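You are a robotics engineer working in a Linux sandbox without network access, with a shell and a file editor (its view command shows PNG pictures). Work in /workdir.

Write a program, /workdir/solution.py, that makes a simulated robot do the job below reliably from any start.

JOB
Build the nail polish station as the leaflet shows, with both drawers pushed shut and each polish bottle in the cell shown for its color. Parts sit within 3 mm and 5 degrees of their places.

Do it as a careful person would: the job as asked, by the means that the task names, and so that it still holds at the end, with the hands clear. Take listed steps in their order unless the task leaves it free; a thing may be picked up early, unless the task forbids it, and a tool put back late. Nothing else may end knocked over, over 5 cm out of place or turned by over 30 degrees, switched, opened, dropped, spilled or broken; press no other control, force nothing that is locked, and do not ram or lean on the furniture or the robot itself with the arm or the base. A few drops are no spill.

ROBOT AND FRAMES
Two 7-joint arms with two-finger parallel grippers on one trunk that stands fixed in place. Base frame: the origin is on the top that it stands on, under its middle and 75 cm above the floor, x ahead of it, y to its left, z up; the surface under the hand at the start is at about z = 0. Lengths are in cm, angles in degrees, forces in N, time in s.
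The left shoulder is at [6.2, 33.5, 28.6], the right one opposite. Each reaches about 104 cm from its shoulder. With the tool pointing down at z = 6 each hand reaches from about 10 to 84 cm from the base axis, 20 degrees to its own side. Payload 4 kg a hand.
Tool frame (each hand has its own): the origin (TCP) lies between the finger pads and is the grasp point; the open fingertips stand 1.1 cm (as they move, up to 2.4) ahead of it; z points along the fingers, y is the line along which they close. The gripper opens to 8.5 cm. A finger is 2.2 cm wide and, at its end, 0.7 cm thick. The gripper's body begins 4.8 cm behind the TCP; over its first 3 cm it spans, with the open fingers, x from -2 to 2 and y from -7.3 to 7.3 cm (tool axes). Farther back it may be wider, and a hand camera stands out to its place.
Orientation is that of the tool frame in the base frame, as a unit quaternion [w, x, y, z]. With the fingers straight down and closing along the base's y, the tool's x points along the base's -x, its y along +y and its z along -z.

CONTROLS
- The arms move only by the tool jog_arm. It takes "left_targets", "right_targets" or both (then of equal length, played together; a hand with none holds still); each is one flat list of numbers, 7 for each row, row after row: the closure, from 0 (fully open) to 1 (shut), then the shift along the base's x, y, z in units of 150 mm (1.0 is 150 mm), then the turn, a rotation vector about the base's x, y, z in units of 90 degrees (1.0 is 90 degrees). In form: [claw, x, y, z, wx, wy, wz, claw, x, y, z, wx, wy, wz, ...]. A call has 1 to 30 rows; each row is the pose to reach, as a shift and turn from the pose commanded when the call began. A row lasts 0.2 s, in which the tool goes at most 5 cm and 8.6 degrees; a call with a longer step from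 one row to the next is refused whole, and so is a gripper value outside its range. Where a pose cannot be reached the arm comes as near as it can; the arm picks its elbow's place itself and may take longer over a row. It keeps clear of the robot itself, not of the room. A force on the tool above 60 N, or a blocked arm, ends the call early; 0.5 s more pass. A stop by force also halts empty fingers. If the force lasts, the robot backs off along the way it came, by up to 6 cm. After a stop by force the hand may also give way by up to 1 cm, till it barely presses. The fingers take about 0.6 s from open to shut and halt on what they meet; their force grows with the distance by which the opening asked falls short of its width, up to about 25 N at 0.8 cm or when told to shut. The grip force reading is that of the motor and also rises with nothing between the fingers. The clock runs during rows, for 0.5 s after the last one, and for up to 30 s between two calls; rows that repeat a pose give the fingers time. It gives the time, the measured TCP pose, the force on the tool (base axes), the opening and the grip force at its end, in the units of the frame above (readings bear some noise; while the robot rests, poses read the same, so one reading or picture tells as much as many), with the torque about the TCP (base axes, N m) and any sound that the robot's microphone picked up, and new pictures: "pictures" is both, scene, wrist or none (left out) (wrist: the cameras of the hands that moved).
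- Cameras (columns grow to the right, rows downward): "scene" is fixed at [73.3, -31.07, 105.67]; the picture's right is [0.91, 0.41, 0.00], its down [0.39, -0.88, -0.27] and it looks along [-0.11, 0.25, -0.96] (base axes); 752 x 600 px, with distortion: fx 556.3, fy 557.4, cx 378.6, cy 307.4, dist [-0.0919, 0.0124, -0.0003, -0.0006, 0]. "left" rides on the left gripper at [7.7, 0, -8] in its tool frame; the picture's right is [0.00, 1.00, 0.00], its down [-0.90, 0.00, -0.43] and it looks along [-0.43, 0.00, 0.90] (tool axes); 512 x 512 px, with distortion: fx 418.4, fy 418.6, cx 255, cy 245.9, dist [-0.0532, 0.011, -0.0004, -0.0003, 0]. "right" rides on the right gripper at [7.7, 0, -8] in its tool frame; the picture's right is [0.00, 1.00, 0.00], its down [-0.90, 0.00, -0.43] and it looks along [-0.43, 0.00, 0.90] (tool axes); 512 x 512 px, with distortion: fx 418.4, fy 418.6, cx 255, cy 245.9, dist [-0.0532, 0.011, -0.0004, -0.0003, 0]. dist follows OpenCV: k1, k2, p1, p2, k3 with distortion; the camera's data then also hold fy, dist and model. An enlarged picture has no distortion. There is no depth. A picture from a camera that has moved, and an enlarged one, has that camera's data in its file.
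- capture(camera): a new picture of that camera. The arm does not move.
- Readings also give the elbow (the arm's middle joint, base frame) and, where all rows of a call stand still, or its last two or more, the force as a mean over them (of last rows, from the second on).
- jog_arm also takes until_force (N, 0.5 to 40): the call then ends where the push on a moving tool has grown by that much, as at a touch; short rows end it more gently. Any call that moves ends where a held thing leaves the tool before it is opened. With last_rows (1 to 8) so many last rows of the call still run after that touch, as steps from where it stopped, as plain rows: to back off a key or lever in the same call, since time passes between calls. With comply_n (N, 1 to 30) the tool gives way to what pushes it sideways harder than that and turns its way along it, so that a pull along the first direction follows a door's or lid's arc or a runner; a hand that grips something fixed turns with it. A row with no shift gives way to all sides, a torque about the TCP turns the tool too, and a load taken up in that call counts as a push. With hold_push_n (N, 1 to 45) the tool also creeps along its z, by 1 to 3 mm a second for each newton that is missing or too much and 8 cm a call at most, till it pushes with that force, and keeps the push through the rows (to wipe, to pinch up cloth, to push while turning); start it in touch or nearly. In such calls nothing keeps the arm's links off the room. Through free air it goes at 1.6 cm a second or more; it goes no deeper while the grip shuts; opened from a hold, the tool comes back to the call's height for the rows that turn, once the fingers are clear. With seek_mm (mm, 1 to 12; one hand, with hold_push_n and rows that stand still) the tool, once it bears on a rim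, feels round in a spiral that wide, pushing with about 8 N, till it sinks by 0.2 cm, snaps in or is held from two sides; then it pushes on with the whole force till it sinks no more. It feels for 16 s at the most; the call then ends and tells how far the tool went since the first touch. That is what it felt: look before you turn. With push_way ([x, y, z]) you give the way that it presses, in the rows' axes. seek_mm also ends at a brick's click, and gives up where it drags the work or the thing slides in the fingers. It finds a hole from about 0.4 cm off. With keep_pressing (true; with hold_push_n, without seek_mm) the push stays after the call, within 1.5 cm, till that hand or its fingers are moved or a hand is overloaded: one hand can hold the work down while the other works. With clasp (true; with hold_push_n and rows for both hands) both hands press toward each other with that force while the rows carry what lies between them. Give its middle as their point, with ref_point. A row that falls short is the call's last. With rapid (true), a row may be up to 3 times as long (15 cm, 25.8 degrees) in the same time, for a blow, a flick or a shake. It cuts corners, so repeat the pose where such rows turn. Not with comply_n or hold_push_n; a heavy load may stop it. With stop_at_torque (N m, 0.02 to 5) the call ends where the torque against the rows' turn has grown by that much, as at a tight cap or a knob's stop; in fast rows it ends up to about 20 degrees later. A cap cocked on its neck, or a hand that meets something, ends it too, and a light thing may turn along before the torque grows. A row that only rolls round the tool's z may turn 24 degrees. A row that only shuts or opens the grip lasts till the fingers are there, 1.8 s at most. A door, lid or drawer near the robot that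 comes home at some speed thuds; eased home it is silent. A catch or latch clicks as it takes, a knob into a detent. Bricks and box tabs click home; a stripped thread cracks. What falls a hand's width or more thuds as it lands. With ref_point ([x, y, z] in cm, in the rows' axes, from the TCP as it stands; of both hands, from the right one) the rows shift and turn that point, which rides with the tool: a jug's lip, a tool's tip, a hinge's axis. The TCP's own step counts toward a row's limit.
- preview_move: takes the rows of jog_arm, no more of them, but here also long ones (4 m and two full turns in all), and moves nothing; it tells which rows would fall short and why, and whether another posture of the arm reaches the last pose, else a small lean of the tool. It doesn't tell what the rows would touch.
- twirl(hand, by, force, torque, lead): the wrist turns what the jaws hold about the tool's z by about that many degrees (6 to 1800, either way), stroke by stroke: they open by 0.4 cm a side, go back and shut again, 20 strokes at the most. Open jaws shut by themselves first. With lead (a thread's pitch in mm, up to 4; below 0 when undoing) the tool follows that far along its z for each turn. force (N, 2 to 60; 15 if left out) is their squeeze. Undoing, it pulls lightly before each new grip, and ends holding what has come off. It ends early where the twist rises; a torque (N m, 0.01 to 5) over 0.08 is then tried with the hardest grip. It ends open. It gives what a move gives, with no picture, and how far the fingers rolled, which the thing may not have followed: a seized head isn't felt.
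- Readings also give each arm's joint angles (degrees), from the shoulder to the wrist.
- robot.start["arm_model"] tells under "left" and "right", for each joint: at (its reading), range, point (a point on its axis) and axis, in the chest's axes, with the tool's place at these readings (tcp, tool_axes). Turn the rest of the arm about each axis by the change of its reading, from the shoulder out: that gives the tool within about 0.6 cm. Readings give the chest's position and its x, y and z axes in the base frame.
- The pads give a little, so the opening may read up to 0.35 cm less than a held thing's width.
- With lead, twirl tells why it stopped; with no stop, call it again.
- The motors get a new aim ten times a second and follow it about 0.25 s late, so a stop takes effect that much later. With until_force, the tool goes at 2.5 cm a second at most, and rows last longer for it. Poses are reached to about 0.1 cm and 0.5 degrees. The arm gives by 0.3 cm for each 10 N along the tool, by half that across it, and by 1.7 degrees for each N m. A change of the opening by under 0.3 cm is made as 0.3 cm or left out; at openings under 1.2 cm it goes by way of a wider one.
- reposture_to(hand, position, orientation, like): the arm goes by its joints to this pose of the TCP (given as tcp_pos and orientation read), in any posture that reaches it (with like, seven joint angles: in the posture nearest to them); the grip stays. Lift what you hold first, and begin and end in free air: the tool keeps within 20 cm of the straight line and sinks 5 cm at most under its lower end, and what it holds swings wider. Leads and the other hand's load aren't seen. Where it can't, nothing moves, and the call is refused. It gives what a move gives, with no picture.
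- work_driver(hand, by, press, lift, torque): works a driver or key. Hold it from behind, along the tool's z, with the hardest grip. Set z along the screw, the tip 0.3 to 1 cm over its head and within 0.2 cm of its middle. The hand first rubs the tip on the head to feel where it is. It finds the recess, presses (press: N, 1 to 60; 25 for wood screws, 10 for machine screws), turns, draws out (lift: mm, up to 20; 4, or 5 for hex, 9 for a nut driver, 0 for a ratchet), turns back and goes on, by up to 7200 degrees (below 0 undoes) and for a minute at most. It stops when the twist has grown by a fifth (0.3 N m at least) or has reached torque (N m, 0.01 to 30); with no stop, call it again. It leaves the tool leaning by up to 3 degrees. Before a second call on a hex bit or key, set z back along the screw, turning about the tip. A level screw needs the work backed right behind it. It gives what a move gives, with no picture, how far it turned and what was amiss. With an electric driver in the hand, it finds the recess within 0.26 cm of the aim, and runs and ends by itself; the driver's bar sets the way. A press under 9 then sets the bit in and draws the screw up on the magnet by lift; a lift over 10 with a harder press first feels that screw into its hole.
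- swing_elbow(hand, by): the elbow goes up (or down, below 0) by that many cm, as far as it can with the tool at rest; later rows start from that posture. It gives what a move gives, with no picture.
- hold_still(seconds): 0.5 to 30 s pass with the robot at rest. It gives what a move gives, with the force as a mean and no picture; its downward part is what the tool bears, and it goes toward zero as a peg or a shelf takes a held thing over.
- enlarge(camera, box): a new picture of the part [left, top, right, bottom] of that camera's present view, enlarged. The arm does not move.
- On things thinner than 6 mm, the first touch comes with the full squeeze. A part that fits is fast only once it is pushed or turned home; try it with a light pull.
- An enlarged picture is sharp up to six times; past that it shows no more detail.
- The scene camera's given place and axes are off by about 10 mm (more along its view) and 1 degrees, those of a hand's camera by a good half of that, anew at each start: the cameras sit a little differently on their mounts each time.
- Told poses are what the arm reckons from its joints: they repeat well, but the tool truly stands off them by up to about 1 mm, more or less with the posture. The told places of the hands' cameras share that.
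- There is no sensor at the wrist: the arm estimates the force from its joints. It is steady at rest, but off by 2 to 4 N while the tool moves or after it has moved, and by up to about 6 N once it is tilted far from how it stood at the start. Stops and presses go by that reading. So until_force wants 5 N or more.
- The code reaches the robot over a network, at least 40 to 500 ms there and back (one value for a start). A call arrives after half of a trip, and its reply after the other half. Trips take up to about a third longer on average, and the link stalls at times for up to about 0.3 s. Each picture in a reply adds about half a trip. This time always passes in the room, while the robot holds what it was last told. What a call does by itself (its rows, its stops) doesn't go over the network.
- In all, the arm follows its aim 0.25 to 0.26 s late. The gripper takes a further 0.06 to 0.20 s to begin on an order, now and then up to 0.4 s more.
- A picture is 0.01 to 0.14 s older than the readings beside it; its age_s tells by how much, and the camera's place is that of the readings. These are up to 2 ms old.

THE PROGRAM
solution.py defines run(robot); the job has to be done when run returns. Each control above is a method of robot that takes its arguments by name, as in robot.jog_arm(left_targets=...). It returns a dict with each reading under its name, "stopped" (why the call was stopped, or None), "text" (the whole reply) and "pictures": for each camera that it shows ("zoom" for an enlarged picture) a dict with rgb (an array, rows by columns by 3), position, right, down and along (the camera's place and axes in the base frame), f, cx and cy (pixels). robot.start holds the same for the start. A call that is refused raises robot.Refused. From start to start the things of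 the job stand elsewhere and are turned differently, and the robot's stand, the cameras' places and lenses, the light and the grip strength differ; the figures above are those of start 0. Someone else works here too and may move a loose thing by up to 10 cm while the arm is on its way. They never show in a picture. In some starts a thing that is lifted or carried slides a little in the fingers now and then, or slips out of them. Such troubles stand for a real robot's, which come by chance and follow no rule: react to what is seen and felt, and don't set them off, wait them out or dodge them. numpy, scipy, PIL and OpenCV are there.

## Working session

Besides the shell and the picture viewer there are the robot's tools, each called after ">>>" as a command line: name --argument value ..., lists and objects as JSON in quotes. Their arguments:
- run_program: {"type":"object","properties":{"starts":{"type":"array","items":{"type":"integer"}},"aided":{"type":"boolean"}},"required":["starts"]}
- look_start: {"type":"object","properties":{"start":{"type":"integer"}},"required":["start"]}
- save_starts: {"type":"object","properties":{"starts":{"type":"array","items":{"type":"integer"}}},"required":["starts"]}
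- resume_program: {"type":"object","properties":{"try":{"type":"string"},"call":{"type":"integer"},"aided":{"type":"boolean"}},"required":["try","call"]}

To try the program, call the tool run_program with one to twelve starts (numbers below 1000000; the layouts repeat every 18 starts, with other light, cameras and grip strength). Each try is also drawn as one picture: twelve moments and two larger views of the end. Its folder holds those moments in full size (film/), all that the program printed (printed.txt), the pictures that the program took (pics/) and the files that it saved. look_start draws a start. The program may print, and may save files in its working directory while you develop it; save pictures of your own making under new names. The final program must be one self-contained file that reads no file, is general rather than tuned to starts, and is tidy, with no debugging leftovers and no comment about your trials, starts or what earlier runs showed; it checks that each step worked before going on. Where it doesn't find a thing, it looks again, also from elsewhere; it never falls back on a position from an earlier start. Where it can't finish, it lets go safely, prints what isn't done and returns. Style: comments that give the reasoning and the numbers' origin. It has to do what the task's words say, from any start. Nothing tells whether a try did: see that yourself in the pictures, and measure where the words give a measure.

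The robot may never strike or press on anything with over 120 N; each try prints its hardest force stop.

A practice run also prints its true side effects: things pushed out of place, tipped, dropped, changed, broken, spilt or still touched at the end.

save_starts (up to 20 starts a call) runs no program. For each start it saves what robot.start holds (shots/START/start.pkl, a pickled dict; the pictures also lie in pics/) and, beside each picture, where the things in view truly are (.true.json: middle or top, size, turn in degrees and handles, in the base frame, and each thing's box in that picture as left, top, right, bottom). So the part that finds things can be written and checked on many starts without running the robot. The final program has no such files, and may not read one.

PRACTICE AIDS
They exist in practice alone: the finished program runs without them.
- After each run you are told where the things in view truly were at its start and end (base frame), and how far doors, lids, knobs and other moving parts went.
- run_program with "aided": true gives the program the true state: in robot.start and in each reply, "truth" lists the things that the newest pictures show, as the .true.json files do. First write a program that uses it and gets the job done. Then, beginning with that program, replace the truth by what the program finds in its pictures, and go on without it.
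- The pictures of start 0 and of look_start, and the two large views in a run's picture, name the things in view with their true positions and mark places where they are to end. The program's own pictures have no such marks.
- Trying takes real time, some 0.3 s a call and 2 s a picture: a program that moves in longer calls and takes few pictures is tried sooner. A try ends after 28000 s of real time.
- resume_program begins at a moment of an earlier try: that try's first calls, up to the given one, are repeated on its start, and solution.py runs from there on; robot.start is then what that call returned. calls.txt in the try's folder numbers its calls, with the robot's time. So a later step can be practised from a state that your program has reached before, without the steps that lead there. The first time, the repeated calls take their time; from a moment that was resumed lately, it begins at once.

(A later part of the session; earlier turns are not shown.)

```bash
cd /workdir && cat src/d_arm.py src/e_room.py
```

```text
# --------------------------------------------------------------------------
# The arms: reach, outline and motion.
# --------------------------------------------------------------------------

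FULL_GAP = 8.52
DOWN = turn('y', 180)       # fingers straight down, closing along y
CAMERA = shift(7.68, 0, -8.02) @ turn('z', 90) @ turn('x', -25.46)     # in the tool frame


def fingertip(gap):
    """How far the fingertips stand ahead of the TCP: the fingers swing on an arc."""
    return float(np.interp(gap, (0, 1.7, 4.3, 6.5, FULL_GAP), (2.42, 2.4, 2.2, 1.8, 1.1)))


@functools.lru_cache
def finger_boxes(gap):
    """Pads, fingers and their links as a staircase of boxes, measured in side views."""
    half, tip = gap / 2, fingertip(gap)
    knee, top = half + 3.5, 6.5 + 0.11 * gap
    steps = [(1.1, half, half + 0.65, tip - 3.75, tip), (1.1, half, half + 1.35, tip - 3.9, tip - 0.7),
             (1.5, half, half + 2.4, tip - 4.4, tip - 3.75), (1.6, half, knee, tip - 5.5, tip - 4.3),
             (2.0, half / 2, (2 * knee + top) / 3, tip - 7, tip - 5.5),
             (2.0, 0, (knee + 2 * top) / 3, tip - 8.5, min(tip - 7, -4.8)), (2.0, 0, top, -10, tip - 8.5)]
    return Shape([[(-x, x), sorted((side * y0, side * y1)), (z0, z1)]
                  for x, y0, y1, z0, z1 in steps for side in (-1, 1)]).boxes


# The gripper's body, the box opposite the camera, the camera, and the arm's own camera housing.
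HAND_BOXES = Shape([[(-3.8, 3.8), (-4, 4), (-22, -10)], [(-5.8, -3), (-1.8, 1.8), (-12.3, -8.1)],
                    [(3.5, 9.9), (-1.8, 1.8), (-12.5, -8.3)], [(3, 8.2), (-5.2, 5.2), (-18, -13.5)]]).boxes


def open_pads():
    """The edges of the open pads that a hand's own camera sees: their pale sides, and their rubber faces."""
    shape = Shape([], spacing=0.08)
    for side in (-1, 1):
        for x, y, outward, polarity in ((1.1, 4.39, -1, 1), (1.1, 4.91, 1, 1), (-1.1, FULL_GAP / 2, -1, -1)):
            shape.edge((x, side * y, -2.3), (x, side * y, -0.3), (0, side * outward, 0), polarity)
        shape.edge((1.1, side * 4.39, -2.65), (1.1, side * 4.91, -2.65), (0, 0, -1), 1)
    return shape


OPEN_PADS = open_pads()
LINK_RADIUS = 5.0       # the arm's links are 9.2 cm thick


def box_points(boxes, spacing):
    """Points on the boxes' faces."""
    clouds = []
    for low, high in boxes:
        lines = [np.linspace(a, b, int(np.ceil((b - a) / spacing)) + 1) for a, b in zip(low, high)]
        grid = np.stack(np.meshgrid(*lines), axis=-1).reshape(-1, 3)
        clouds.append(grid[np.any((grid == low) | (grid == high), axis=1)])
    return np.concatenate(clouds)


def box_distance(points, pose, boxes):
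    """Distance of each point from the nearest of the boxes; below 0 inside one."""
    local = apply(inverse(pose), points)[..., None, :]
    out = np.maximum(boxes[:, 0] - local, local - boxes[:, 1])
    return (np.linalg.norm(np.maximum(out, 0), axis=-1) + np.minimum(out.max(axis=-1), 0)).min(axis=-1)


class Chain:
    """Forward and inverse kinematics of one arm, for many poses at once."""

    def __init__(self, model, chest):
        self.rest = np.array(model['at'])
        self.limits = np.array(model['range'])
        self.points = apply(chest, model['point'])
        self.axes = np.array(model['axis']) @ chest[:3, :3].T
        self.tool = chest @ make_pose(model['tcp'], np.array(model['tool_axes']).T)
        self.shoulder = self.points[1]
        self.wrist_back = np.linalg.norm(self.points[5] - self.tool[:3, 3])

    def forward(self, joints):
        """Tool poses, and the joints' places and axes, for rows of joint angles."""
        joints = np.atleast_2d(joints)
        frame = np.tile(np.eye(4), (len(joints), 1, 1))
        points, axes = np.zeros((2, len(joints), 7, 3))
        for i, (point, axis) in enumerate(zip(self.points, self.axes)):
            points[:, i] = frame[:, :3, :3] @ point + frame[:, :3, 3]
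            axes[:, i] = frame[:, :3, :3] @ axis
            link = np.tile(np.eye(4), (len(joints), 1, 1))
            link[:, :3, :3] = Rotation.from_rotvec(np.outer(joints[:, i] - self.rest[i], axis),
                                                   degrees=True).as_matrix()
            link[:, :3, 3] = point - link[:, :3, :3] @ point
            frame = frame @ link
        return frame @ self.tool, points, axes

    def solve(self, targets, near=None):
        """Elbow-up joint angles for the tool poses, and the degrees each has to spare (< 0: none)."""
        targets = np.array(targets).reshape(-1, 4, 4)
        if near is None:
            reach = targets[:, :3, 3] - self.wrist_back * targets[:, :3, 2] - self.shoulder
            joints = np.tile([0.0, 35, 0, 85, 0, 60, 0], (len(targets), 1))
            joints[:, 0] = np.degrees(np.arctan2(reach[:, 1], reach[:, 0])) * self.axes[0, 2]
            tool, _, axes = self.forward(joints)    # roll the last joint as near as it gets
            joints[:, 6] = np.degrees(np.arctan2(
                np.sum(np.cross(tool[:, :3, 1], targets[:, :3, 1]) * axes[:, 6], axis=1),
                np.sum(tool[:, :3, 1] * targets[:, :3, 1], axis=1)))
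        else:
            joints = np.array(np.broadcast_to(near, (len(targets), 7)), float)
        lever = 30.0    # cm of shift that count as much as a radian of turn
        for _ in range(24):
            tool, points, axes = self.forward(joints)
            spin = Rotation.from_matrix(targets[:, :3, :3] @ tool[:, :3, :3].transpose(0, 2, 1))
            miss = np.c_[(targets[:, :3, 3] - tool[:, :3, 3]) / lever, spin.as_rotvec()]
            jacobian = np.concatenate([np.cross(axes, tool[:, None, :3, 3] - points) / lever, axes], axis=2)
            solver = jacobian @ np.linalg.inv(jacobian.transpose(0, 2, 1) @ jacobian + 1e-3 * np.eye(6))
            # The spare freedom untwists the upper arm and the forearm, which keeps the elbow up.
            wish = -np.radians(joints) * [0, 0, 0.3, 0, 0.1, 0, 0]
            left = miss - np.einsum('nji,nj->ni', jacobian, wish)
            change = np.degrees(wish + np.einsum('nji,ni->nj', solver, left))
            joints += change / np.maximum(1, np.abs(change).max(axis=1, keepdims=True) / 25)
        if near is None:
            joints = (joints + 180) % 360 - 180
        spare = np.minimum(joints - self.limits[:, 0], self.limits[:, 1] - joints)
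        spare[:, 3] = np.minimum(spare[:, 3], joints[:, 3] - 12)    # a stretched elbow follows badly
        return joints, np.where(np.linalg.norm(miss, axis=1) < 0.01, spare.min(axis=1), -1.0)

    def spheres(self, joints):
        """Centres of spheres along the links, from the foot to the wrist, for rows of joint angles."""
        _, points, _ = self.forward(joints)
        corners = points[:, [0, 1, 3, 5, 6]]
        corners[:, 0, 2] = LINK_RADIUS
        corners[:, 4] = (2 * corners[:, 4] + corners[:, 3]) / 3
        share = np.linspace(0, 1, 7)[1:, None]
        return np.concatenate([corners[:, :1]] + [a[:, None] + share * (b - a)[:, None] for a, b in
                              zip(corners.transpose(1, 0, 2), corners.transpose(1, 0, 2)[1:])], axis=1)


class Hand:
    """One arm with its gripper and camera."""

    def __init__(self, link, name):
        self.link, self.name = link, name
        start = link.readings
        chest = make_pose(start['chest position'], np.array(start['chest axes']).T)
        self.chain = Chain(start['arm_model'][name], chest)
        self.side = 1 if name == 'left' else -1
        self.mount = Estimate(np.eye(4), (0.6, 0.6, 0.6, 0.6, 0.6, 0.6))
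        self.posture, self.bent = np.zeros(7), self.mount
        self.cast = np.ones(3)
        self.closure = 0.0
        self.offset = np.zeros(6)
        self.aimed = self.told  # the pose last commanded
        self.held = None        # the thing in the fingers
        self.grip = None        # how it was taken
        self.slip = None        # how it has slid between the pads since
        self.in_hand = None     # its pose in the tool frame
        self.origin = None      # the holder and the seat that it came from

    def reading(self, name):
        return np.array(self.link.readings[f'{self.name}_{name}'])

    @property
    def joints(self):
        return self.reading('joint angles')

    @property
    def gap(self):
        return float(self.reading('finger_gap'))

    @property
    def told(self):
        w, x, y, z = self.reading('orientation')
        return make_pose(self.reading('tcp_pos'), Rotation.from_quat([x, y, z, w]).as_matrix())

    @property
    def tool(self):
        """The tool's pose in the frame that the camera measures things in."""
        return stepped(self.told, self.offset)

    def picture(self, box=None):
        # Each posture bends the arm a little differently, so each has its own copy of the mount.
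        if np.abs(self.joints - self.posture).max() > 0.3:
            self.posture, self.bent = self.joints, self.mount
        self.bent = Estimate(self.bent.pose, [0.15] * 3 + [0.2] * 3)
        view = self.link.picture(self.name, self.bent, self.cast, box)
        # The told camera and the told tool disagree by a millimetre or two, slowly varying with
        # the posture. Steering by the camera's account cancels that against what it sees.
        self.offset = step_between(self.told, view.told @ inverse(CAMERA))
        return view

    def rows(self, steps, **options):
        """Play rows of (shift, turn) from the present aim. Returns why it stopped, or None."""
        flat = [float(value) for six in steps for value in (self.closure, *six[:3] / 15, *six[3:] / 90)]
        stopped = self.link.call('jog_arm', **{f'{self.name}_targets': flat}, **options)['stopped']
        return self.note_aim(stepped(self.aimed, steps[-1]), stopped)

    def note_aim(self, aim, stopped):
        # The tool scatters by 0.3 mm about its aim, so the aim is the steadier one to step from.
        distance, angle = apart(aim, self.told)
        self.aimed = self.told if stopped or distance > 0.7 or angle > 3 else aim
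        return stopped

    def nudge(self, six, pace=3.0, **options):
        """Go straight by a shift and a turn, pace cm (or 2.5 times as many degrees) a row."""
        six = np.r_[six, np.zeros(6 - len(six))]
        count = int(max(1, np.ceil(np.linalg.norm(six[:3]) / pace),
                        np.ceil(np.linalg.norm(six[3:]) / min(2.5 * pace, 8))))
        for first in range(0, count, 30):
            stopped = self.rows([six * (k + 1) / count for k in range(min(30, count - first))], **options)
            if stopped:
                return stopped
        return None

    def line(self, target, pace=3.0, **options):
        return self.nudge(step_between(stepped(self.aimed, self.offset), target), pace, **options)

    def glide(self, poses, **options):
        """Go through up to 30 poses, a row each."""
        return self.rows([step_between(stepped(self.aimed, self.offset), pose) for pose in poses], **options)

    def swing(self, target, joints):
        """Go by the joints to a pose, in the posture given."""
        aim = stepped(target, -self.offset)
        x, y, z, w = Rotation.from_matrix(aim[:3, :3]).as_quat()
        try:
            reply = self.link.call('reposture_to', hand=self.name, position=aim[:3, 3].tolist(),
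                                   orientation=[float(w), float(x), float(y), float(z)],
                                   like=[float(angle) for angle in joints])
            return self.note_aim(aim, reply['stopped'])
        except self.link.robot.Refused:
            # The arc has been checked for room, so it can be gone in straight pieces, feeling the way.
            TRACE('refused', None, [], self.joints, joints)  # DEV
            arc = np.linspace(self.joints, joints, int(np.abs(joints - self.joints).max() / 15) + 2)
            for pose in [*self.chain.forward(arc)[0][1:-1], target]:
                if stopped := self.line(pose, until_force=20):
                    return stopped
            return None

    def set_gap(self, gap):
        self.closure = float(np.clip(1 - gap / FULL_GAP, 0, 1))
        self.rows([np.zeros(6)] * 2)


class Link:
    """The robot's calls, with the newest of all readings."""

    def __init__(self, robot):
        self.robot = robot
        self.readings = dict(robot.start)

    def call(self, name, **arguments):
        reply = getattr(self.robot, name)(**arguments)
        self.readings.update(reply)
        return reply

    def picture(self, camera, mount, cast, box=None):
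        if box is None:
            return View(self.call('capture', camera=camera)['pictures'][camera], mount, cast)
        reply = self.call('enlarge', camera=camera, box=[int(round(value)) for value in box])
        return View(reply['pictures']['zoom'], mount, cast)


# --------------------------------------------------------------------------
# Keeping clear: of the things on the table, and of the other arm.
# --------------------------------------------------------------------------

class Trouble(Exception):
    """A step didn't go as planned. The message says how."""


class NoGrip(Trouble):
    """A thing can't be moved along any of these ways, as things stand."""

    def __init__(self, thing, ways):
        super().__init__(f'no grip on the {thing.name} suits both where it is and where it goes')
        self.thing, self.ways = thing, ways


@functools.lru_cache
def hand_points(gap, spacing):
    """Points on the hand, and the extra room that each wants: the body more than the fingers."""
    points = np.r_[box_points(finger_boxes(gap), spacing), box_points(HAND_BOXES, 2.5 * spacing)]
    return points, np.interp(points[:, 2], (-9, -3), (0.6, 0.0))


class Body:
    """An arm with its hand and load, in one posture or in a row of them, as points with radii."""

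    def __init__(self, hand, joints, tools=None, gap=None, load=None):
        joints = np.atleast_2d(joints)
        self.tools = hand.chain.forward(joints)[0] if tools is None else np.reshape(tools, (-1, 4, 4))
        self.links = hand.chain.spheres(joints)
        self.gap = round(hand.gap if gap is None else gap, 1)
        self.load = load    # (shape, its pose in the tool frame)

    def points(self, spacing, first_link=0):
        own, radii = hand_points(self.gap, spacing)
        if self.load:
            carried = apply(self.load[1], box_points(self.load[0].boxes, 1.5 * spacing))
            own, radii = np.r_[own, carried], np.r_[radii, np.zeros(len(carried))]
        placed = own @ self.tools[:, :3, :3].transpose(0, 2, 1) + self.tools[:, None, :3, 3]
        links = self.links[:, first_link:]
        radii = np.r_[radii, np.full(links.shape[1], LINK_RADIUS + 1)]
        return np.concatenate([placed, links], axis=1).reshape(-1, 3), np.tile(radii, len(links))

    def from_things(self, things, spacing=0.6):
        """The least room to the table and to the things, in cm; anything over 4 counts as 4."""
        points, radii = self.points(spacing, first_link=10)     # from near the elbow: the shoulder stays put
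        least = min(4.0, (points[:, 2] - radii).min())
        for thing in things:
            near = np.linalg.norm(points - thing.middle, axis=1) < thing.radius + radii + least
            if near.any():
                least = min(least, (box_distance(points[near], thing.pose, thing.shape.boxes) - radii[near]).min())
        return least

    def from_body(self, other):
        (mine, my_radii), (theirs, their_radii) = self.points(4.0), other.points(4.0)
        return (cdist(mine, theirs) - my_radii[:, None] - their_radii).min()


ARMS_APART = 3.0    # cm between the two arms' models; the robot stops an arm that comes too near
SPARE = 4.0         # degrees to keep from a joint's limit


class Room:
    """The things on the table and the two hands, which it moves about without touching anything."""

    def __init__(self, robot):
        self.link = Link(robot)
        self.hands = [Hand(self.link, name) for name in ('left', 'right')]
        post = Shape([[around(0, 11), around(0, 11), (0, 32)]])
        self.trunk = [Thing('mast', Shape([[around(0, 13), around(0, 13), (0, 110)]]), np.eye(4))]
        self.trunk += [Thing('arm foot', post, shift(*hand.chain.shoulder[:2])) for hand in self.hands]
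        self.things = list(self.trunk)

    def other(self, hand):
        return self.hands[hand is self.hands[0]]

    def body(self, hand, joints=None, tools=None):
        """The arm as it is now, or with its present opening and load in other postures."""
        load = hand.held and (hand.held.shape, hand.in_hand)
        return Body(hand, hand.joints if joints is None else joints, tools, load=load)

    def hand_with(self, thing):
        return next((hand for hand in self.hands if hand.held is thing), None)

    def standing(self, *but):
        """The things that no hand holds."""
        return [thing for thing in self.things if thing not in but and not self.hand_with(thing)]

    def route(self, hand, target):
        """A clear way to target: straight up, over by the joints, straight down. None if there is none."""
        here, things, other = hand.tool, self.standing(), self.body(self.other(hand))
        (last,), (spare,) = hand.chain.solve(target)
        if spare < 0:
            return None
        # A hand that is already closer to something than the margins allow must still get away.
        now = self.body(hand)
        margin, berth = min(0.3, now.from_things(things, 1.2) - 0.2), min(1.5, now.from_body(other) - 1)

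        def leg(low, joints, height):
            """The top of the climb from a pose, drawn in toward the shoulder as reach demands."""
            if height <= low[2, 3]:
                return low, joints
            inward = unit(hand.chain.shoulder[:2] - low[:2, 3])
            for drawn in (0, 6, 12, -8):
                poses = between(low, shift(*drawn * inward, height - low[2, 3]) @ low, 2.5)
                path, spares = hand.chain.solve(poses, joints)
                body = self.body(hand, path[1:], poses[1:])
                if spares[1:].min() > 0 and body.from_things(things, 1.2) > margin and body.from_body(other) > berth:
                    return poses[-1], path[-1]
            return None, None

        def clear(first, second):
            """Whether a swing has room. The robot keeps clear of its trunk by itself, so that needs less."""
            path = np.linspace(first, second, int(np.abs(second - first).max() / 3) + 2)
            body = self.body(hand, path)
            if body.from_body(other) < berth:
                return False
            return (body.from_things([thing for thing in things if thing not in self.trunk], 1.5) > 2.0
                    and body.from_things(self.trunk, 4) > -0.5)

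        climbs = []
        for height in (0, 14, 20, 26, 33, 40, 48):
            (out, first), (over, second) = leg(here, hand.joints, height), leg(target, last, height)
            if out is not None and over is not None:
                climbs.append((out, over, first, second))
                if clear(first, second):
                    return out, over, [first, second]
        # Failing that, by way of an upright hand high up, out in front of the shoulder.
        vias, spares = hand.chain.solve([shift(*hand.chain.shoulder[:2]) @ turn('z', heading) @ shift(reach, 0, 38)
                                         @ turn('z', 180) @ DOWN for heading in (0, -40, 40) for reach in (45, 30)])
        for (out, over, first, second), via in itertools.product(climbs, vias[spares > SPARE]):
            via = np.r_[via[:6], (first[6] + second[6]) / 2]
            if clear(first, via) and clear(via, second):
                return out, over, [first, via, second]
        return None

    def travel(self, hand, target):
        """Take the hand to a pose in free air. The other arm makes way if it has to."""
        way = self.route(hand, target)
        other = self.other(hand)
        if way is None and not other.held and not self.parked(other):
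            self.park(other)
            way = self.route(hand, target)
        if way is None:
            raise Trouble(f'there is no clear way for the {hand.name} hand')
        out, over, corners = way
        stopped = None
        if apart(hand.tool, out)[0] > 0.5:
            stopped = hand.line(out)
        # In pieces of 60 degrees at the shoulder, the arc stays within what one call allows.
        postures = np.concatenate([np.linspace(first, second, int(abs(second[0] - first[0]) / 60) + 2)[1:]
                                   for first, second in zip(corners, corners[1:])])
        for pose, joints in zip([*hand.chain.forward(postures)[0][:-1], over], postures):
            stopped = stopped or hand.swing(pose, joints)
        if not stopped and apart(over, target)[0] > 0.1:
            stopped = hand.line(target)
        if stopped:
            raise Trouble(f'the {hand.name} arm was stopped: {stopped}')

    @staticmethod
    def rest(hand):
        """Beside its own shoulder, where the arm hides nothing of the table from the scene camera."""
        return shift(26, 46 * hand.side, 38) @ turn('z', 180) @ DOWN

    def parked(self, hand):
        return apart(hand.tool, self.rest(hand))[0] < 3

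    def park(self, hand):
        if not self.parked(hand):
            self.travel(hand, self.rest(hand))
```

```bash
cd /workdir && cat src/f_look.py src/g_find.py
```

```text
# --------------------------------------------------------------------------
# Aiming the cameras.
# --------------------------------------------------------------------------

def camera_on(point, azimuth, elevation, distance, roll=0):
    """The tool pose whose camera looks down at point, heading along azimuth."""
    camera = (turn('z', azimuth) @ turn('y', elevation - 90) @ turn('z', roll)
              @ turn('y', 25.46) @ DOWN @ CAMERA)
    # The point is to show a little above the picture's middle, clear of the fingers.
    camera[:3, 3] = point - distance * camera[:3, :3] @ unit((0, -0.1, 1))
    return camera @ inverse(CAMERA)


def frame_on(view, points):
    """The square of a view's pixels that holds the points, for an enlarged picture."""
    pixels = np.clip(view.project(points), 0, view.size)
    low, high = pixels.min(axis=0), pixels.max(axis=0)
    side = np.clip(1.15 * (high - low).max() + 16, view.size.min() / 5, view.size.min())
    corner = np.clip((low + high - side) / 2, 0, view.size - side)
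    return [*corner, *(corner + side)]


class Looker(Room):
    """A room with cameras: the scene camera (hand None), and one on each hand."""

    def __init__(self, robot):
        super().__init__(robot)
        self.scene_mount = Estimate(np.eye(4), (1, 1, 2, 1, 1, 1))
        self.scene_cast = np.ones(3)
        mounts = {'scene': self.scene_mount, **{hand.name: hand.mount for hand in self.hands}}
        self.lenses = {name: View(robot.start['pictures'][name], mount) for name, mount in mounts.items()}

    def picture(self, hand=None, box=None):
        """A picture that knows where the robot itself is in the way."""
        if hand:
            view = hand.picture(box)
        else:
            mount = Estimate(self.scene_mount.pose, (0.3, 0.3, 0.3, 0.15, 0.15, 0.3))
            view = self.link.picture('scene', mount, self.scene_cast, box)
        for arm in self.hands:
            view.blockers.append((arm.tool, finger_boxes(round(arm.gap, 1))))
            if arm is not hand:
                links = arm.chain.spheres(arm.joints)[0]
                view.blockers += [(arm.tool, HAND_BOXES),
                                  (np.eye(4), np.stack([links - LINK_RADIUS, links + LINK_RADIUS], axis=1))]
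        return view

    def close_up(self, hand, points):
        """A picture of the points, enlarged where that gains anything."""
        lens = self.lenses[hand.name if hand else 'scene']
        if hand:
            lens.told = hand.tool @ CAMERA
        box = frame_on(lens, points)
        return self.picture(hand, box if box[2] - box[0] < 0.8 * lens.size.min() else None)

    def viewpoints(self, hand, points, elevations, distances, busy=(), merit=None, ignore=()):
        """Tool poses from which the hand's camera sees the points, the best first.

        busy are postures that the other arm will take meanwhile; the last of them blocks the view.
        merit rates a camera's place beyond what it sees of the points.
        """
        centre = (points.min(axis=0) + points.max(axis=0)) / 2
        poses = [camera_on(centre, azimuth, elevation, distance, roll) for azimuth in range(0, 360, 20)
                 for elevation in elevations for distance in distances for roll in (0, 90, 180, 270)]
        ray = apply(inverse(hand.tool @ CAMERA), centre)
        if ray[2] < max(distances) + 5 and np.all(np.abs(ray[:2] / ray[2] + (0, 0.1)) < 0.2):
            poses.append(hand.tool)     # it may do to stay
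        joints, spare = hand.chain.solve(poses)
        screens = [(thing.pose, thing.shape.boxes) for thing in self.standing(*ignore)
                   if np.linalg.norm(thing.middle - centre) < thing.radius + max(distances)]
        screens += [(body.tools[-1], np.r_[finger_boxes(body.gap), HAND_BOXES]) for body in busy[-1:]]
        scores, seen = np.full(len(poses), -np.inf), {}
        for i in np.flatnonzero(spare > SPARE):
            eye = (poses[i] @ CAMERA)[:3, 3]
            place = tuple(np.round(eye / 4))
            if place not in seen:
                seen[place] = 1 - np.any([hidden(points, eye, *screen) for screen in screens], axis=0).mean()
            way = np.abs(joints[i] - hand.joints).max()
            scores[i] = (seen[place] + (merit(eye) if merit else 0) + min(spare[i], 20) / 200
                         - way / 1000 + 0.1 * (way < 3))
        for i in np.argsort(-scores)[:np.isfinite(scores).sum()]:
            body = self.body(hand, joints[i], poses[i])
            if (all(body.from_body(other) > ARMS_APART for other in busy)
                    and body.from_things(self.standing(), 1.5) > 3):
                yield poses[i]

    def go_and_see(self, hand, viewpoints):
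        """Take the hand to the first of the viewpoints that it has a way to. False if there is none."""
        for pose in itertools.islice(viewpoints, 6):
            if apart(hand.tool, pose)[0] < 0.5:
                return True
            if self.route(hand, pose):
                self.travel(hand, pose)
                return True
        return False


# --------------------------------------------------------------------------
# Finding things anywhere in a picture.
# --------------------------------------------------------------------------

def sweep(view, shape, heights, cell, lift=0.0, count=6):
    """The upright poses, lift above the table, at which the shape's level edges fit best.

    The picture is laid flat at each of the edges' heights and turned step by step. The edges
    then run along rows and columns, and a correlation scores all places at once.
    """
    half = int(65 / cell)
    grid = np.stack(np.meshgrid(*[np.arange(-half, half + 1) * cell] * 2), axis=-1)
    size = int(np.abs(shape.points[:, :2]).max() / cell) + 1
    best = []
    for yaw in np.arange(0, 90, 3):
        frame = shift(47, 0, lift) @ turn('z', yaw)
        scores = np.zeros((4,) + grid.shape[:2], np.float32)
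        for height in heights:
            pixels = view.project(apply(frame, np.dstack([grid, np.full(grid.shape[:2], height)])))
            flat = np.log(view.colours(pixels) + 8)
            steps = [np.roll(flat, -1, axis) - np.roll(flat, 1, axis) for axis in (1, 0)]
            seen = view.inside(pixels, 3)
            rise = [np.tanh(step.mean(axis=2) / 0.2) * seen for step in steps]
            change = [np.tanh(np.linalg.norm(step, axis=2) / 0.4) * seen for step in steps]
            level = (np.abs(shape.along[:, 2]) < 0.9) & (np.abs(shape.points[:, 2] - height) < cell)
            for quarter in range(4):
                spin = turn('z', 90 * quarter)
                spots = np.round(apply(spin, shape.points[level])[:, 1::-1] / cell).astype(int) + size
                outward, polarity = apply(spin, shape.outward[level]).round(), np.sign(shape.polarity[level])
                # An edge of known sense scores by its sign; any other by running the right way.
                for channel, weights in ((rise[0], -outward[:, 0] * polarity), (rise[1], -outward[:, 1] * polarity),
                                         (change[0] - change[1], np.where(outward[:, 0], 1, -1) * (polarity == 0))):
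                    if np.any(weights):
                        kernel = np.zeros((2 * size + 1,) * 2, np.float32)
                        np.add.at(kernel, tuple(spots.T), weights)
                        scores[quarter] += cv2.filter2D(channel, -1, kernel, borderType=cv2.BORDER_CONSTANT)
        for quarter, score in enumerate(scores):
            for _ in range(3):
                _, peak, _, (column, row) = cv2.minMaxLoc(score)
                best.append((peak, frame @ shift(*grid[row, column]) @ turn('z', 90 * quarter)))
                cv2.circle(score, (column, row), int(4 / cell), 0, -1)
    poses = []
    for _, pose in sorted(best, key=lambda entry: -entry[0]):
        if len(poses) < count and all(np.any(np.array(apart(pose, kept)) > (3, 20)) for kept in poses):
            poses.append(pose)
    return poses


def colour_cast(view):
    """Gains that make white things white. The table, a pale green, is the greenest large area."""
    logs = np.log(view.smooth + 4)
    green = logs[..., 1] - (logs[..., 0] + logs[..., 2]) / 2
    table = np.median(view.smooth[green > np.percentile(green, 85)], axis=0)
    return table[1] / table * (0.98, 1.0, 0.93)


# Range of hue and least saturation, measured on the bottles in dim and in overexposed pictures.
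# Bamboo has orange's hue or nearly, but is paler.
COLOURS = {'red': (348, 370, 0.42), 'orange': (13, 30, 0.57), 'yellow': (41, 68, 0.42), 'green': (85, 150, 0.27),
           'teal': (160, 200, 0.33), 'blue': (205, 238, 0.36), 'purple': (243, 284, 0.24), 'pink': (287, 346, 0.16)}


def coloured(view, colour):
    """A mask of the pixels that have the colour."""
    # The cameras flatten what is nearly too bright, which would turn orange yellow and pink purple.
    bright = view.smooth + 1.2 * np.maximum(view.smooth - 220, 0)
    hue, saturation, value = cv2.split(cv2.cvtColor(np.float32(bright * view.cast), cv2.COLOR_RGB2HSV))
    low, high, least = COLOURS[colour]
    return ((hue - low) % 360 < high - low) & (saturation > least) & (value > 40)


def brass(view, drawer):
    """How much of the knob's place, for a drawer at that pose, has the colour of brass."""
    red, green, blue = (view.colours(view.project(apply(drawer, box_about((0, -5.9, 2.0), 0.4, 5)))) * view.cast + 10).T
    # Greener than bamboo, which may stand right beside it.
    return np.mean((green > 1.35 * blue) & (red > green) & (red < 1.35 * green))


def cover(view, things):
    """A mask of the pixels that lie within the outlines of the things' boxes."""
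    mask = np.zeros(view.rgb.shape[:2], np.uint8)
    for thing in things:
        corners = apply(thing.pose, box_points(thing.shape.boxes, 100))
        if np.all(apply(inverse(view.pose), corners)[:, 2] > 1):
            cv2.fillConvexPoly(mask, cv2.convexHull(view.project(corners).astype(np.int32)), 1)
    return mask > 0


BOTTLE_RADIUS = 1.7


def lying(x, y, floor, heading):
    """The pose of a bottle that lies with its flask at (x, y), the cap toward heading."""
    return shift(x, y, floor + BOTTLE_RADIUS) @ turn('z', heading) @ turn('y', 90) @ shift(0, 0, -2)


def spot_bottle(view, colour, floor_at, allowed):
    """The standing and the lying pose that overlap a patch of the colour best, as (share, pose)."""
    per_cm = view.focal[0] * max(-view.pose[2, 2], 0.5) / (view.pose[2, 3] - 2.5)
    scale = min(1.0, 9 / per_cm)    # 9 pixels to the cm are enough
    per_cm *= scale
    patches = cv2.resize(np.float32(coloured(view, colour) & allowed), None, fx=scale, fy=scale,
                         interpolation=cv2.INTER_AREA)
    # Closing fills the holes that lettering and highlights leave.
    patches = cv2.morphologyEx(patches, cv2.MORPH_CLOSE, np.ones((2 * int(0.4 * per_cm) + 1,) * 2))
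    peaks = cv2.blur(patches, (int(2.5 * per_cm),) * 2) - cv2.blur(patches, (int(9 * per_cm),) * 2)
    border, play, best = int(9 * per_cm), int(2.5 * per_cm), [(0.0, None)] * 2
    patches = cv2.copyMakeBorder(patches, *[border] * 4, cv2.BORDER_CONSTANT)
    for _ in range(4):
        _, peak, _, (column, row) = cv2.minMaxLoc(peaks)
        if peak < 0.15:
            break
        cv2.circle(peaks, (column, row), int(4 * per_cm), 0, -1)
        pixel = (np.array([column, row]) + 0.5) / scale - 0.5
        x, y, _ = view.on_plane(pixel, 2.5)
        floor, window = floor_at(x, y), patches[row:row + 2 * border, column:column + 2 * border]
        for pose in [shift(x, y, floor)] + [lying(x, y, floor, heading) for heading in range(0, 360, 15)]:
            inside = np.zeros((2 * (border - play),) * 2, np.float32)
            for _, pixels in BOTTLE.hulls(view, inverse(view.pose) @ pose):
                cv2.fillConvexPoly(inside, np.int32(16 * ((pixels - pixel) * scale + border - play)), 1, shift=4)
            _, shared, _, spot = cv2.minMaxLoc(cv2.matchTemplate(window, inside, cv2.TM_CCORR))
            overlap = shared / (inside.sum() + window.sum() - shared)
            kind = int(lean_of(pose) > 45)
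            if overlap > best[kind][0]:
                moved = view.on_plane(pixel + np.subtract(spot, play) / scale, 2.5) - (x, y, 2.5)
                best[kind] = overlap, shift(*moved) @ pose
    return best
```

```bash
cd /workdir && cat src/h_survey.py src/i_plan.py
```

```text
# --------------------------------------------------------------------------
# What is where on the table.
# --------------------------------------------------------------------------

FLAT = (1, 1, 0.1, 0.3, 0.3, 3)     # spreads of a pose that is roughly known and lies flat
LOOSE = (1, 1, 0.6, 4, 4, 4)        # of one that may also lean on the edge of the mat
STANDING, LYING = (0.5, 0.5, 0.1, 1, 1, 0.1), (0.15, 0.5, 0.5, 10, 2, 0.1)      # of a bottle


class Surveyor(Looker):
    """Finds the things, and finds them again when they have moved."""

    def survey(self):
        """Find everything, and how each camera really sits."""
        for hand in self.hands:     # nothing on the table is known yet: go over all of it
            hand.line(raised(hand.tool, max(40 - hand.tool[2, 3], 0)))
        self.clear_view()
        view = self.picture()
        self.scene_cast = view.cast = colour_cast(view)
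        self.find_leaflet(view)
        self.base = self.add('base', BASE)
        self.locate(self.base)
        for hand in self.hands:
            self.calibrate(hand)
            self.park(hand)

        # The base, now well known, places the scene camera; rack and mat give its tilt and scale.
        view = self.picture()
        self.find_rack(view)
        seen = Thing('base', BASE, self.base.pose)
        search([view], seen, moves(x=(4, 0.25), y=(4, 0.25), rz=(3, 1.5)), 0.25)
        correction = self.base.pose @ inverse(seen.pose)
        self.scene_mount.pose = inverse(view.told) @ correction @ view.pose
        views = [view] + [self.close_up(None, thing.corners) for thing in (self.base, self.rack)]
        for each in views:
            each.mount = self.scene_mount
        for thing in (self.rack, self.mat, self.leaflet):
            thing.believe(correction @ thing.pose, (2, 2, 0.05, 0.1, 0.1, 3))
        fit([(each, thing) for each in views for thing in (self.base, self.rack, self.mat)],
            [self.scene_mount, self.rack, self.mat], self.things, (1, 0.6, 0.4, 0.25, 0.15, 0.1))
        self.fit_leaflet(view)
        self.find_basket(view)
        self.tray = self.add('tray', TRAY)
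        self.drawers = [self.add('drawer', DRAWER) for _ in range(2)]
        self.bottles = {colour: self.add(f'{colour} bottle', BOTTLE) for colour in COLOURS}
        for thing in self.loose():
            self.find_in(view, None, thing) or self.locate(thing)

    def add(self, name, shape, pose=NOWHERE):
        self.things.append(Thing(name, shape, pose))
        return self.things[-1]

    def loose(self):
        return [thing for thing in self.standing() if thing.shape in (TRAY, DRAWER, BOTTLE) and not thing.holder]

    def floor_at(self, x, y):
        """The height of what a thing at that place stands on."""
        heights = [thing.shape.size[2] for thing in self.things if thing.shape in (RACK, MAT, BASE)
                   and box_distance((x, y, 0.5), thing.pose, thing.shape.boxes) < 0]
        return max(heights, default=0.0)

    def clear_view(self):
        for hand in self.hands:
            self.park(hand)

    def calibrate(self, hand):
        """Find how the camera sits on its mount, from its own fingers and from the base seen from four sides."""
        base = self.base
        hand.set_gap(FULL_GAP)
        for _ in range(3):
            centre, views, places = apply(base.pose, (0, 0, BASE_TOP)), [], []
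            heading = np.degrees(np.arctan2(*(centre - hand.chain.shoulder)[1::-1]))
            # From one elevation alone, a twist of the camera would look like a turn of the base.
            for side, elevation in ((50, 45), (130, 90), (230, 90), (310, 45)):
                poses = (camera_on(centre, heading + side + aside, elevation + steeper, 30)
                         for steeper in (0, 15) for aside in (0, 25, -25))
                if self.go_and_see(hand, poses):
                    views.append(hand.picture())
                    views[-1].mount = hand.mount
                    seen = Thing('base', BASE, base.pose)
                    search(views[-1:], seen, moves(x=(4, 0.25), y=(4, 0.25), rz=(4, 2)), 0.4)
                    places.append(step_between(base.pose, seen.pose))
            if len(views) > 2:
                # The mount's error points another way in each view, so it drops out of the mean.
                base.believe(levelled(stepped(base.pose, np.mean(places, axis=0)), 0), FLAT)
                hand.mount.believe(np.eye(4), hand.mount.spread)
                pairs = [(view, base) for view in views]
                fit(pairs, [base, hand.mount], reaches=(1.5, 1, 0.6, 0.4, 0.25))
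                # The base alone leaves the fingers up to 2 mm off, enough to strain a part in its slot.
                pairs += [(view, Thing('pads', OPEN_PADS, view.told @ inverse(CAMERA))) for view in views]
                fit(pairs, [base, hand.mount], reaches=(0.4, 0.3, 0.25, 0.15, 0.08, 0.06))
                TRACE('calibrate', base, views, to_vector(hand.mount.pose), to_vector(base.pose), base.doubt, [support(*pair)[0] for pair in pairs])  # DEV
                if min(support(view, base, within=0.12)[0] for view in views) > 0.7:
                    hand.cast = np.median([colour_cast(view) for view in views], axis=0)
                    return
            self.locate(base)
        raise Trouble(f'the {hand.name} camera gets no clear view of the base')

    def find_leaflet(self, view):
        """Of the outlines that would suit the leaflet, its own is the one around all the print."""
        grey = view.smooth.mean(axis=2)
        ground = cv2.morphologyEx(grey, cv2.MORPH_CLOSE, np.ones((7, 7)))
        ink = np.float32((grey < 0.85 * ground) & (ground > np.percentile(grey, 70)))
        poses, printed = sweep(view, LEAFLET, range(1, 26, 4), 1.0, count=40), []
        for pose in poses:
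            outline = cv2.convexHull(view.project(apply(pose, LEAFLET.points)).astype(np.int32))
            printed.append(np.sum(ink * cv2.fillConvexPoly(np.zeros_like(ink), outline, 1)))
        self.leaflet = self.add('leaflet', LEAFLET, poses[np.argmax(np.array(printed) > 0.85 * max(printed))])
        self.fit_leaflet(view)

    def fit_leaflet(self, view):
        self.leaflet.believe(levelled(self.leaflet.pose, 0), (2, 2, 0.2, 2, 0.3, 3))
        fit([(view, self.leaflet)], [self.leaflet], reaches=(1.5, 1, 0.6, 0.4))

    def find_rack(self, view):
        """Rack and mat are dark slabs of about one size. The rack is the one with the flat parts."""
        self.rack = self.add('rack', RACK)
        self.plates = [self.add(name, shape) for name, shape, _ in RACKED]
        for plate, (_, _, seat) in zip(self.plates, RACKED):
            plate.sit_in(self.rack, seat)
        slabs, tried = sweep(view, MAT, [0.8], 0.7, 0.2, count=4), []
        for pose in slabs:
            self.rack.believe(levelled(pose, 0), FLAT)
            search([view], self.rack, moves(x=(1.5, 0.25), y=(2, 0.25), rz=(3, 1)), 0.25, self.things)
            fit([(view, self.rack)], [self.rack], self.things)
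            tried.append((support(view, self.rack, self.things)[0], self.rack.pose))
        share, self.rack.pose = max(tried, key=lambda entry: entry[0])
        TRACE('rack', self.rack, [view], [entry[0] for entry in tried])  # DEV
        mats = [pose for pose in slabs if apart(pose, self.rack.pose)[0] > 20]
        if share < 0.55 or not mats:
            raise Trouble('the rack with the flat parts and the mat are not to be seen')
        self.mat = self.add('mat', MAT, levelled(mats[0], 0))
        fit([(view, self.mat)], [self.mat], reaches=(1, 0.6, 0.4))

    def find_basket(self, view):
        """The basket is white like much else, but the towel in it is the one large orange patch."""
        _, _, sizes, centres = cv2.connectedComponentsWithStats(np.uint8(coloured(view, 'orange')))
        if len(sizes) > 1 and sizes[1:, cv2.CC_STAT_AREA].max() > 1200:     # about 40 square cm
            x, y, _ = view.on_plane(centres[1 + sizes[1:, cv2.CC_STAT_AREA].argmax()], 5.0)
            self.add('basket', BASKET, shift(x, y) @ turn('z', yaw_of(self.rack.pose)))

    def locate(self, thing):
        """Find a thing wherever it is: by the scene camera, else by the hands' from all over the table."""
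        if thing.holder:
            return self.locate(thing.holder)
        self.clear_view()
        if thing.shape is not BOTTLE and thing.pose is not NOWHERE:
            if self.settle([self.close_up(None, box_about(thing.middle, thing.radius + 2))], thing, 1.5):
                return
        last, thing.pose = thing.middle, NOWHERE
        if self.find_in(self.picture(), None, thing):
            return
        spots = [np.array((x, y, 0.0)) for x in (25, 50, 75) for y in (-45, -15, 15, 45)]
        for spot in sorted(spots, key=lambda spot: np.linalg.norm(spot - last)):
            hand = self.hands[int(spot[1] < 0)]
            if self.go_and_see(hand, self.viewpoints(hand, spot[None], (60, 80), (45,))):
                if self.find_in(self.picture(hand), hand, thing):
                    return
            self.park(hand)
        raise Trouble(f'the {thing.name} is nowhere to be seen')

    def find_in(self, view, hand, thing):
        """Look for the thing all over a view that the camera still has. Returns whether it is there."""
        if thing.shape is BOTTLE:
            found = self.find_bottle(view, thing)
            if found:
                found = self.find_bottle(self.close_up(hand, box_about(thing.middle, 6)), thing)
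        else:
            # Once the tray is on the base, it is the tray that shows from above.
            roof = next((rider for rider in thing.riders if rider.shape is TRAY), thing)
            lift = roof.seat[2, 3] if roof.holder else 0.0 if thing.shape in (BASE, RACK) else 0.5
            found, top = False, roof.shape.size[2]
            for pose in sweep(view, roof.shape, [top], 0.3, lift):
                roof.pose = pose
                # One like it, or anything else that is known to be there, rules the place out.
                if all(box_distance(apply(pose, (0, 0, top / 2)), other.pose, other.shape.boxes) > 0
                       and apart(pose, other.pose)[0] > 5 for other in self.standing(thing)
                       if other.shape not in (MAT, RACK, BOTTLE) and not other.holder):
                    views = [self.close_up(hand, box_about(thing.middle, thing.radius))]
                    if found := self.settle(views, thing, 1.0):
                        break
            if found and thing.shape is DRAWER:
                # A drawer's rim is the same both ways round; its knob tells the front.
                thing.pose = max(thing.pose, thing.pose @ turn('z', 180), key=functools.partial(brass, views[-1]))
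        if not found:
            thing.pose = NOWHERE
        return found

    def find_bottle(self, view, bottle, within=None):
        """Find a bottle by its colour, if asked only near where it was. Returns whether it is there."""
        allowed = ~cover(view, [thing for thing in self.things if thing.shape in (LEAFLET, BASKET)])
        if within:
            allowed &= cover(view, [Thing('', Shape([[around(0, 2 * within)] * 3]), shift(*bottle.middle))])
        # Seen from aside, a standing bottle covers much the same patch as a lying one: the edges decide.
        best, others = (0.0, bottle.pose), self.standing(bottle)
        for overlap, pose in spot_bottle(view, bottle.name.split()[0], self.floor_at, allowed):
            if overlap > 0.35 and np.linalg.norm(pose[:2, 3] - (40, 0)) < 75:
                bottle.believe(pose, STANDING if lean_of(pose) < 45 else LYING)
                fit([(view, bottle)], [bottle], others, (0.5, 0.3, 0.2, 0.12, 0.08))
                score = overlap + support(view, bottle, others)[0]
                TRACE('bottle', bottle, [], lean_of(pose), overlap, score - overlap)  # DEV
                best = max(best, (score, bottle.pose), key=lambda entry: entry[0])
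        bottle.pose = best[1]
        return best[0] > 0

    def settle(self, views, thing, within):
        """Fit a thing that rests within some cm of where it is thought. Returns whether it does."""
        others, before = self.standing(), thing.pose
        search(views, thing, moves(x=(within, 0.15), y=(within, 0.15), rz=(4, 2)), 0.2, others)
        if thing.shape in (BASE, RACK):     # their free height takes up the error in the camera's own
            thing.believe(levelled(thing.pose, 0), (1, 1, 3, 0.3, 0.3, 3))
        else:
            thing.believe(thing.pose, LOOSE)
        fit([(view, thing) for view in views], [thing], others, (0.4, 0.4, 0.25, 0.15, 0.08, 0.06))
        share, count = support(views[-1], thing, others, 0.1)
        TRACE('settle', thing, views, share, count)  # DEV
        if thing.shape in (BASE, RACK):
            thing.pose = levelled(thing.pose, 0)
        if share > 0.6 and count > 30:
            return True
        thing.pose = before
        return False


# --------------------------------------------------------------------------
# Choosing a hand and a grip that work both where a thing is and where it has to go.
# --------------------------------------------------------------------------

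class Grip:
    """A way to hold a thing, given by the pose of the shut fingertips in the thing's frame."""

    def __init__(self, tips, width, cost):
        self.tool = backed(tips, fingertip(width))
        self.width, self.cost = width, cost
        self.opening = width + 1.6      # 8 mm a side: several times the cameras' error


def wall_grips(spots, width, tilts):
    """Grips from above on a wall along the x of each (pose, cost) spot, with the camera to either side.

    Flat pads leave one freedom, the tilt along the wall. It lends reach and gets around tall things.
    """
    return [Grip(pose @ turn('y', tilt) @ turn('z', flip) @ DOWN, width, cost + abs(tilt) / 30)
            for pose, cost in spots for tilt in tilts for flip in (0, 180)]


def plate_grips(shape, places, bite):
    _, thickness, height = shape.size
    return wall_grips([(shift(x, 0, height - bite), abs(x) / 5) for x in places], thickness, range(-36, 37, 12))


GRIPS = {
    SHORT_PANEL: plate_grips(SHORT_PANEL, (0, -2, 2), 2.4),
    LONG_PANEL: plate_grips(LONG_PANEL, (0, -2.6, 2.6, -5, 5), 2.4),
    # The dividers are held between their crossings, where the fingers have a cell to go into.
    LONG_DIVIDER: plate_grips(LONG_DIVIDER, (-2.1, 2.1, -5.6, 5.6), 1.3),
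    SHORT_DIVIDER: plate_grips(SHORT_DIVIDER, (-2.1, 2.1), 1.7),
    MIRROR: plate_grips(MIRROR, (0, -2.5, 2.5), 2.6),
    TRAY: (wall_grips([(shift(0, 4.425, 1.7), 0)], 2.85, range(-24, 25, 12))
           + wall_grips([(shift(0, -5.425, 1.7), 1.5)], 0.85, range(-24, 25, 12))),
    # Near its front, a drawer can be slid in half way before the hand comes up against the tray.
    DRAWER: (wall_grips([(shift(x, -2.9, 1.5) @ turn('z', 90), 0) for x in (-3.8, 3.8)], 0.4, range(-24, 25, 12))
             + wall_grips([(shift(x, -4.8, 1.5), 1.0) for x in (-2.2, 2.2)], 0.4, range(-24, 25, 12))),
    # A bottle is held by its cap. The steep tilts take a lying one so that it can be stood up.
    BOTTLE: ([Grip(shift(0, 0, 4.9) @ turn('y', tilt) @ DOWN, 1.45, abs(tilt) / 30) for tilt in (0, -15, 15)]
             + [Grip(shift(0, 0, 5.7) @ turn('y', tilt) @ DOWN @ shift(0, 0, 0.75), 1.45, abs(tilt) / 30)
                for tilt in (-30, 30, -40, 40, -50, 50, -60, 60)]
             + [Grip(shift(0, 0, 5.7) @ turn('y', tilt) @ DOWN @ shift(0, 0, 0.5), 1.45, 3.5) for tilt in (-75, 75, -90, 90)]
             + [Grip(shift(0, 0, 2.0) @ turn('y', tilt) @ DOWN @ shift(0, 0, 0.7), 3.4, 3.0)
                for tilt in (-90, 90, -110, 110, -130, 130)]),
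}

HOVER = 9.0     # how far back along its fingers the hand stops to look, and how high it lifts
RETREAT = 7.0   # how far it draws back after letting go
LANES = Shape([[(-10, 10), (-19.5, -6), (1.5, 10)]]).boxes      # in front of the base: the way in for the drawers


def twins(shape, pose):
    """The poses that look just like the one given."""
    step = 15 if shape is BOTTLE else 360 if shape in (TRAY, DRAWER) else 180
    return np.array([pose @ turn('z', spin) for spin in range(0, 360, step)])


class Plan:
    """hand takes the thing, which lies at start, with grip, along ways[way]; place is the arm doing so."""

    def __init__(self, hand, grip, start, way, pick, place, cost):
        self.hand, self.grip, self.start, self.way = hand, grip, start, way
        self.pick, self.place, self.cost = pick, place, cost


class Planner(Surveyor):
    """Weighs the ways to move a thing by reach, by the tool's lean and by the room they leave."""

    @staticmethod
    def postures(hand, tools):
        """Joint angles and costs for an array of short runs of tool poses; inf where out of reach."""
        runs = tools.reshape(-1, *tools.shape[-3:])
        joints, costs = np.zeros(runs.shape[:2] + (7,)), np.full(len(runs), np.inf)
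        lean = np.degrees(np.arccos(np.clip(-runs[:, 0, 2, 2], -1, 1)))
        wrists = runs[:, 0, :3, 3] - hand.chain.wrist_back * runs[:, 0, :3, 2]
        worth = (lean < 63) & (np.linalg.norm(wrists - hand.chain.shoulder, axis=1) < 80)
        if worth.any():
            solved, spare = hand.chain.solve(runs[worth])
            joints[worth] = solved.reshape(-1, runs.shape[1], 7)
            spare = spare.reshape(-1, runs.shape[1]).min(axis=1)
            smooth = np.ptp(joints[worth], axis=1).max(axis=1) < 60     # no joint wraps round on the way
            costs[worth] = np.where(smooth & (spare > SPARE), np.maximum(22 - spare, 0) / 12 + lean[worth] / 60, np.inf)
        return joints.reshape(*tools.shape[:-2], 7), costs.reshape(tools.shape[:-3])

    @staticmethod
    def roomiest(hand, tools, joints, costs, gap, things, limit):
        """Of the runs, the (cost, index, body) that is cheapest once lack of room is added to its cost."""
        best = (limit, None, None)
        for i in np.argsort(costs)[:40]:
            if costs[i] >= best[0]:
                break
            body = Body(hand, joints[i], tools[i], gap)
            room = body.from_things(things)
            cost = costs[i] + 5 * max(0.7 - room, 0)
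            if room > 0.15 and cost < best[0]:
                best = (cost, i, body)
        return best

    def picks(self, thing):
        """For each hand and grip: the least that the pick can cost, and its runs for the thing's twins."""
        options = []
        for hand in self.hands:
            grasps = twins(thing.shape, thing.pose) @ np.array([grip.tool for grip in GRIPS[thing.shape]])[:, None]
            tools = np.stack([raised(grasps, HOVER), raised(grasps, HOVER / 3), backed(grasps, HOVER),
                              backed(grasps, HOVER / 3), grasps], axis=2)
            joints, costs = self.postures(hand, tools)
            costs += np.abs(joints[:, :, -1] - hand.joints).max(axis=2) / 600      # short swings save time
            options += [(grip.cost + runs[2].min(), hand, grip, runs)
                        for grip, *runs in zip(GRIPS[thing.shape], tools, joints, costs)]
        return sorted(options, key=lambda option: option[0])

    def plan(self, thing, ways, without=()):
        """The best Plan to take the thing along one of the ways (rows of its poses), or None."""
        others, outline = self.standing(thing, *without), box_points(thing.shape.boxes, 0.8)
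        loose = [other for other in others if other.shape not in (RACK, MAT) and not self.in_station(other)]
        blocked = [np.inf if any(box_distance(apply(pose, outline), other.pose, other.shape.boxes).min() < 0.4
                                 for pose in way for other in loose
                                 if np.linalg.norm(other.middle - pose[:3, 3]) < other.radius + 2 * thing.radius)
                   else 0.0 for way in ways]

        def placing(hand, grip, in_hand, posture, limit):
            tools = ways @ inverse(in_hand)
            tools = np.concatenate([backed(tools[:, -1:], RETREAT), backed(tools[:, -1:], RETREAT / 3), tools], axis=1)
            joints, costs = self.postures(hand, tools)
            costs += blocked + np.abs(joints[:, -1] - posture).max(axis=1) / 400
            return self.roomiest(hand, tools, joints, costs, grip.opening, others, limit)

        if hand := self.hand_with(thing):
            cost, way, place = placing(hand, hand.grip, hand.in_hand, hand.joints, np.inf)
            return place and Plan(hand, hand.grip, thing.pose, way, self.body(hand), place, cost)
        best, limit = None, np.inf if min(blocked) == 0 else 0.0
        for least, hand, grip, runs in self.picks(thing):
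            if least >= limit:
                break
            first, start, pick = self.roomiest(hand, *runs, grip.opening, others, limit - grip.cost)
            if pick:
                second, way, place = placing(hand, grip, inverse(grip.tool), runs[1][start, -1],
                                             limit - grip.cost - first)
                if place:
                    limit = grip.cost + first + second
                    best = Plan(hand, grip, twins(thing.shape, thing.pose)[start], way, pick, place, limit)
        return best

    def free_spots(self, thing):
        """Roomy, flat places for the thing, spread over the table."""
        reach = np.linalg.norm(thing.shape.size[:2]) / 2
        spots = np.array([(x, y, 0.5) for x in range(16, 80, 2) for y in range(-60, 60, 2)])
        spots = spots[[self.within_table(spot) > reach + 2 for spot in spots]]
        rim = box_distance(spots, self.mat.pose, MAT.boxes * (1, 1, 100) - (0, 0, 40))
        boxes = [(other.pose, other.shape.boxes) for other in self.standing(thing, self.mat)] + [(self.base.pose, LANES)]
        room = np.min([box_distance(spots + 2 * UP, *entry) for entry in boxes], axis=0) - reach
        merit = np.minimum(room, 9) - np.linalg.norm(spots - self.base.middle, axis=1) / 15
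        chosen = []
        for i in np.argsort(-merit):
            if room[i] > 3 and abs(rim[i]) > reach + 1 and all(np.linalg.norm(spots[i] - spot) > 8 for spot in chosen):
                chosen.append(spots[i])
        return [shift(x, y, self.floor_at(x, y)) for x, y, _ in chosen[:8]]

    def within_table(self, point):
        """How far a point is inside the outline of mat, rack and leaflet. All that is table."""
        corners = np.concatenate([thing.corners[:, :2] for thing in (self.mat, self.rack, self.leaflet)])
        return cv2.pointPolygonTest(cv2.convexHull(np.float32(corners)), (float(point[0]), float(point[1])), True)

    def in_station(self, thing):
        return thing is self.base or thing.holder is not None and self.in_station(thing.holder)
```

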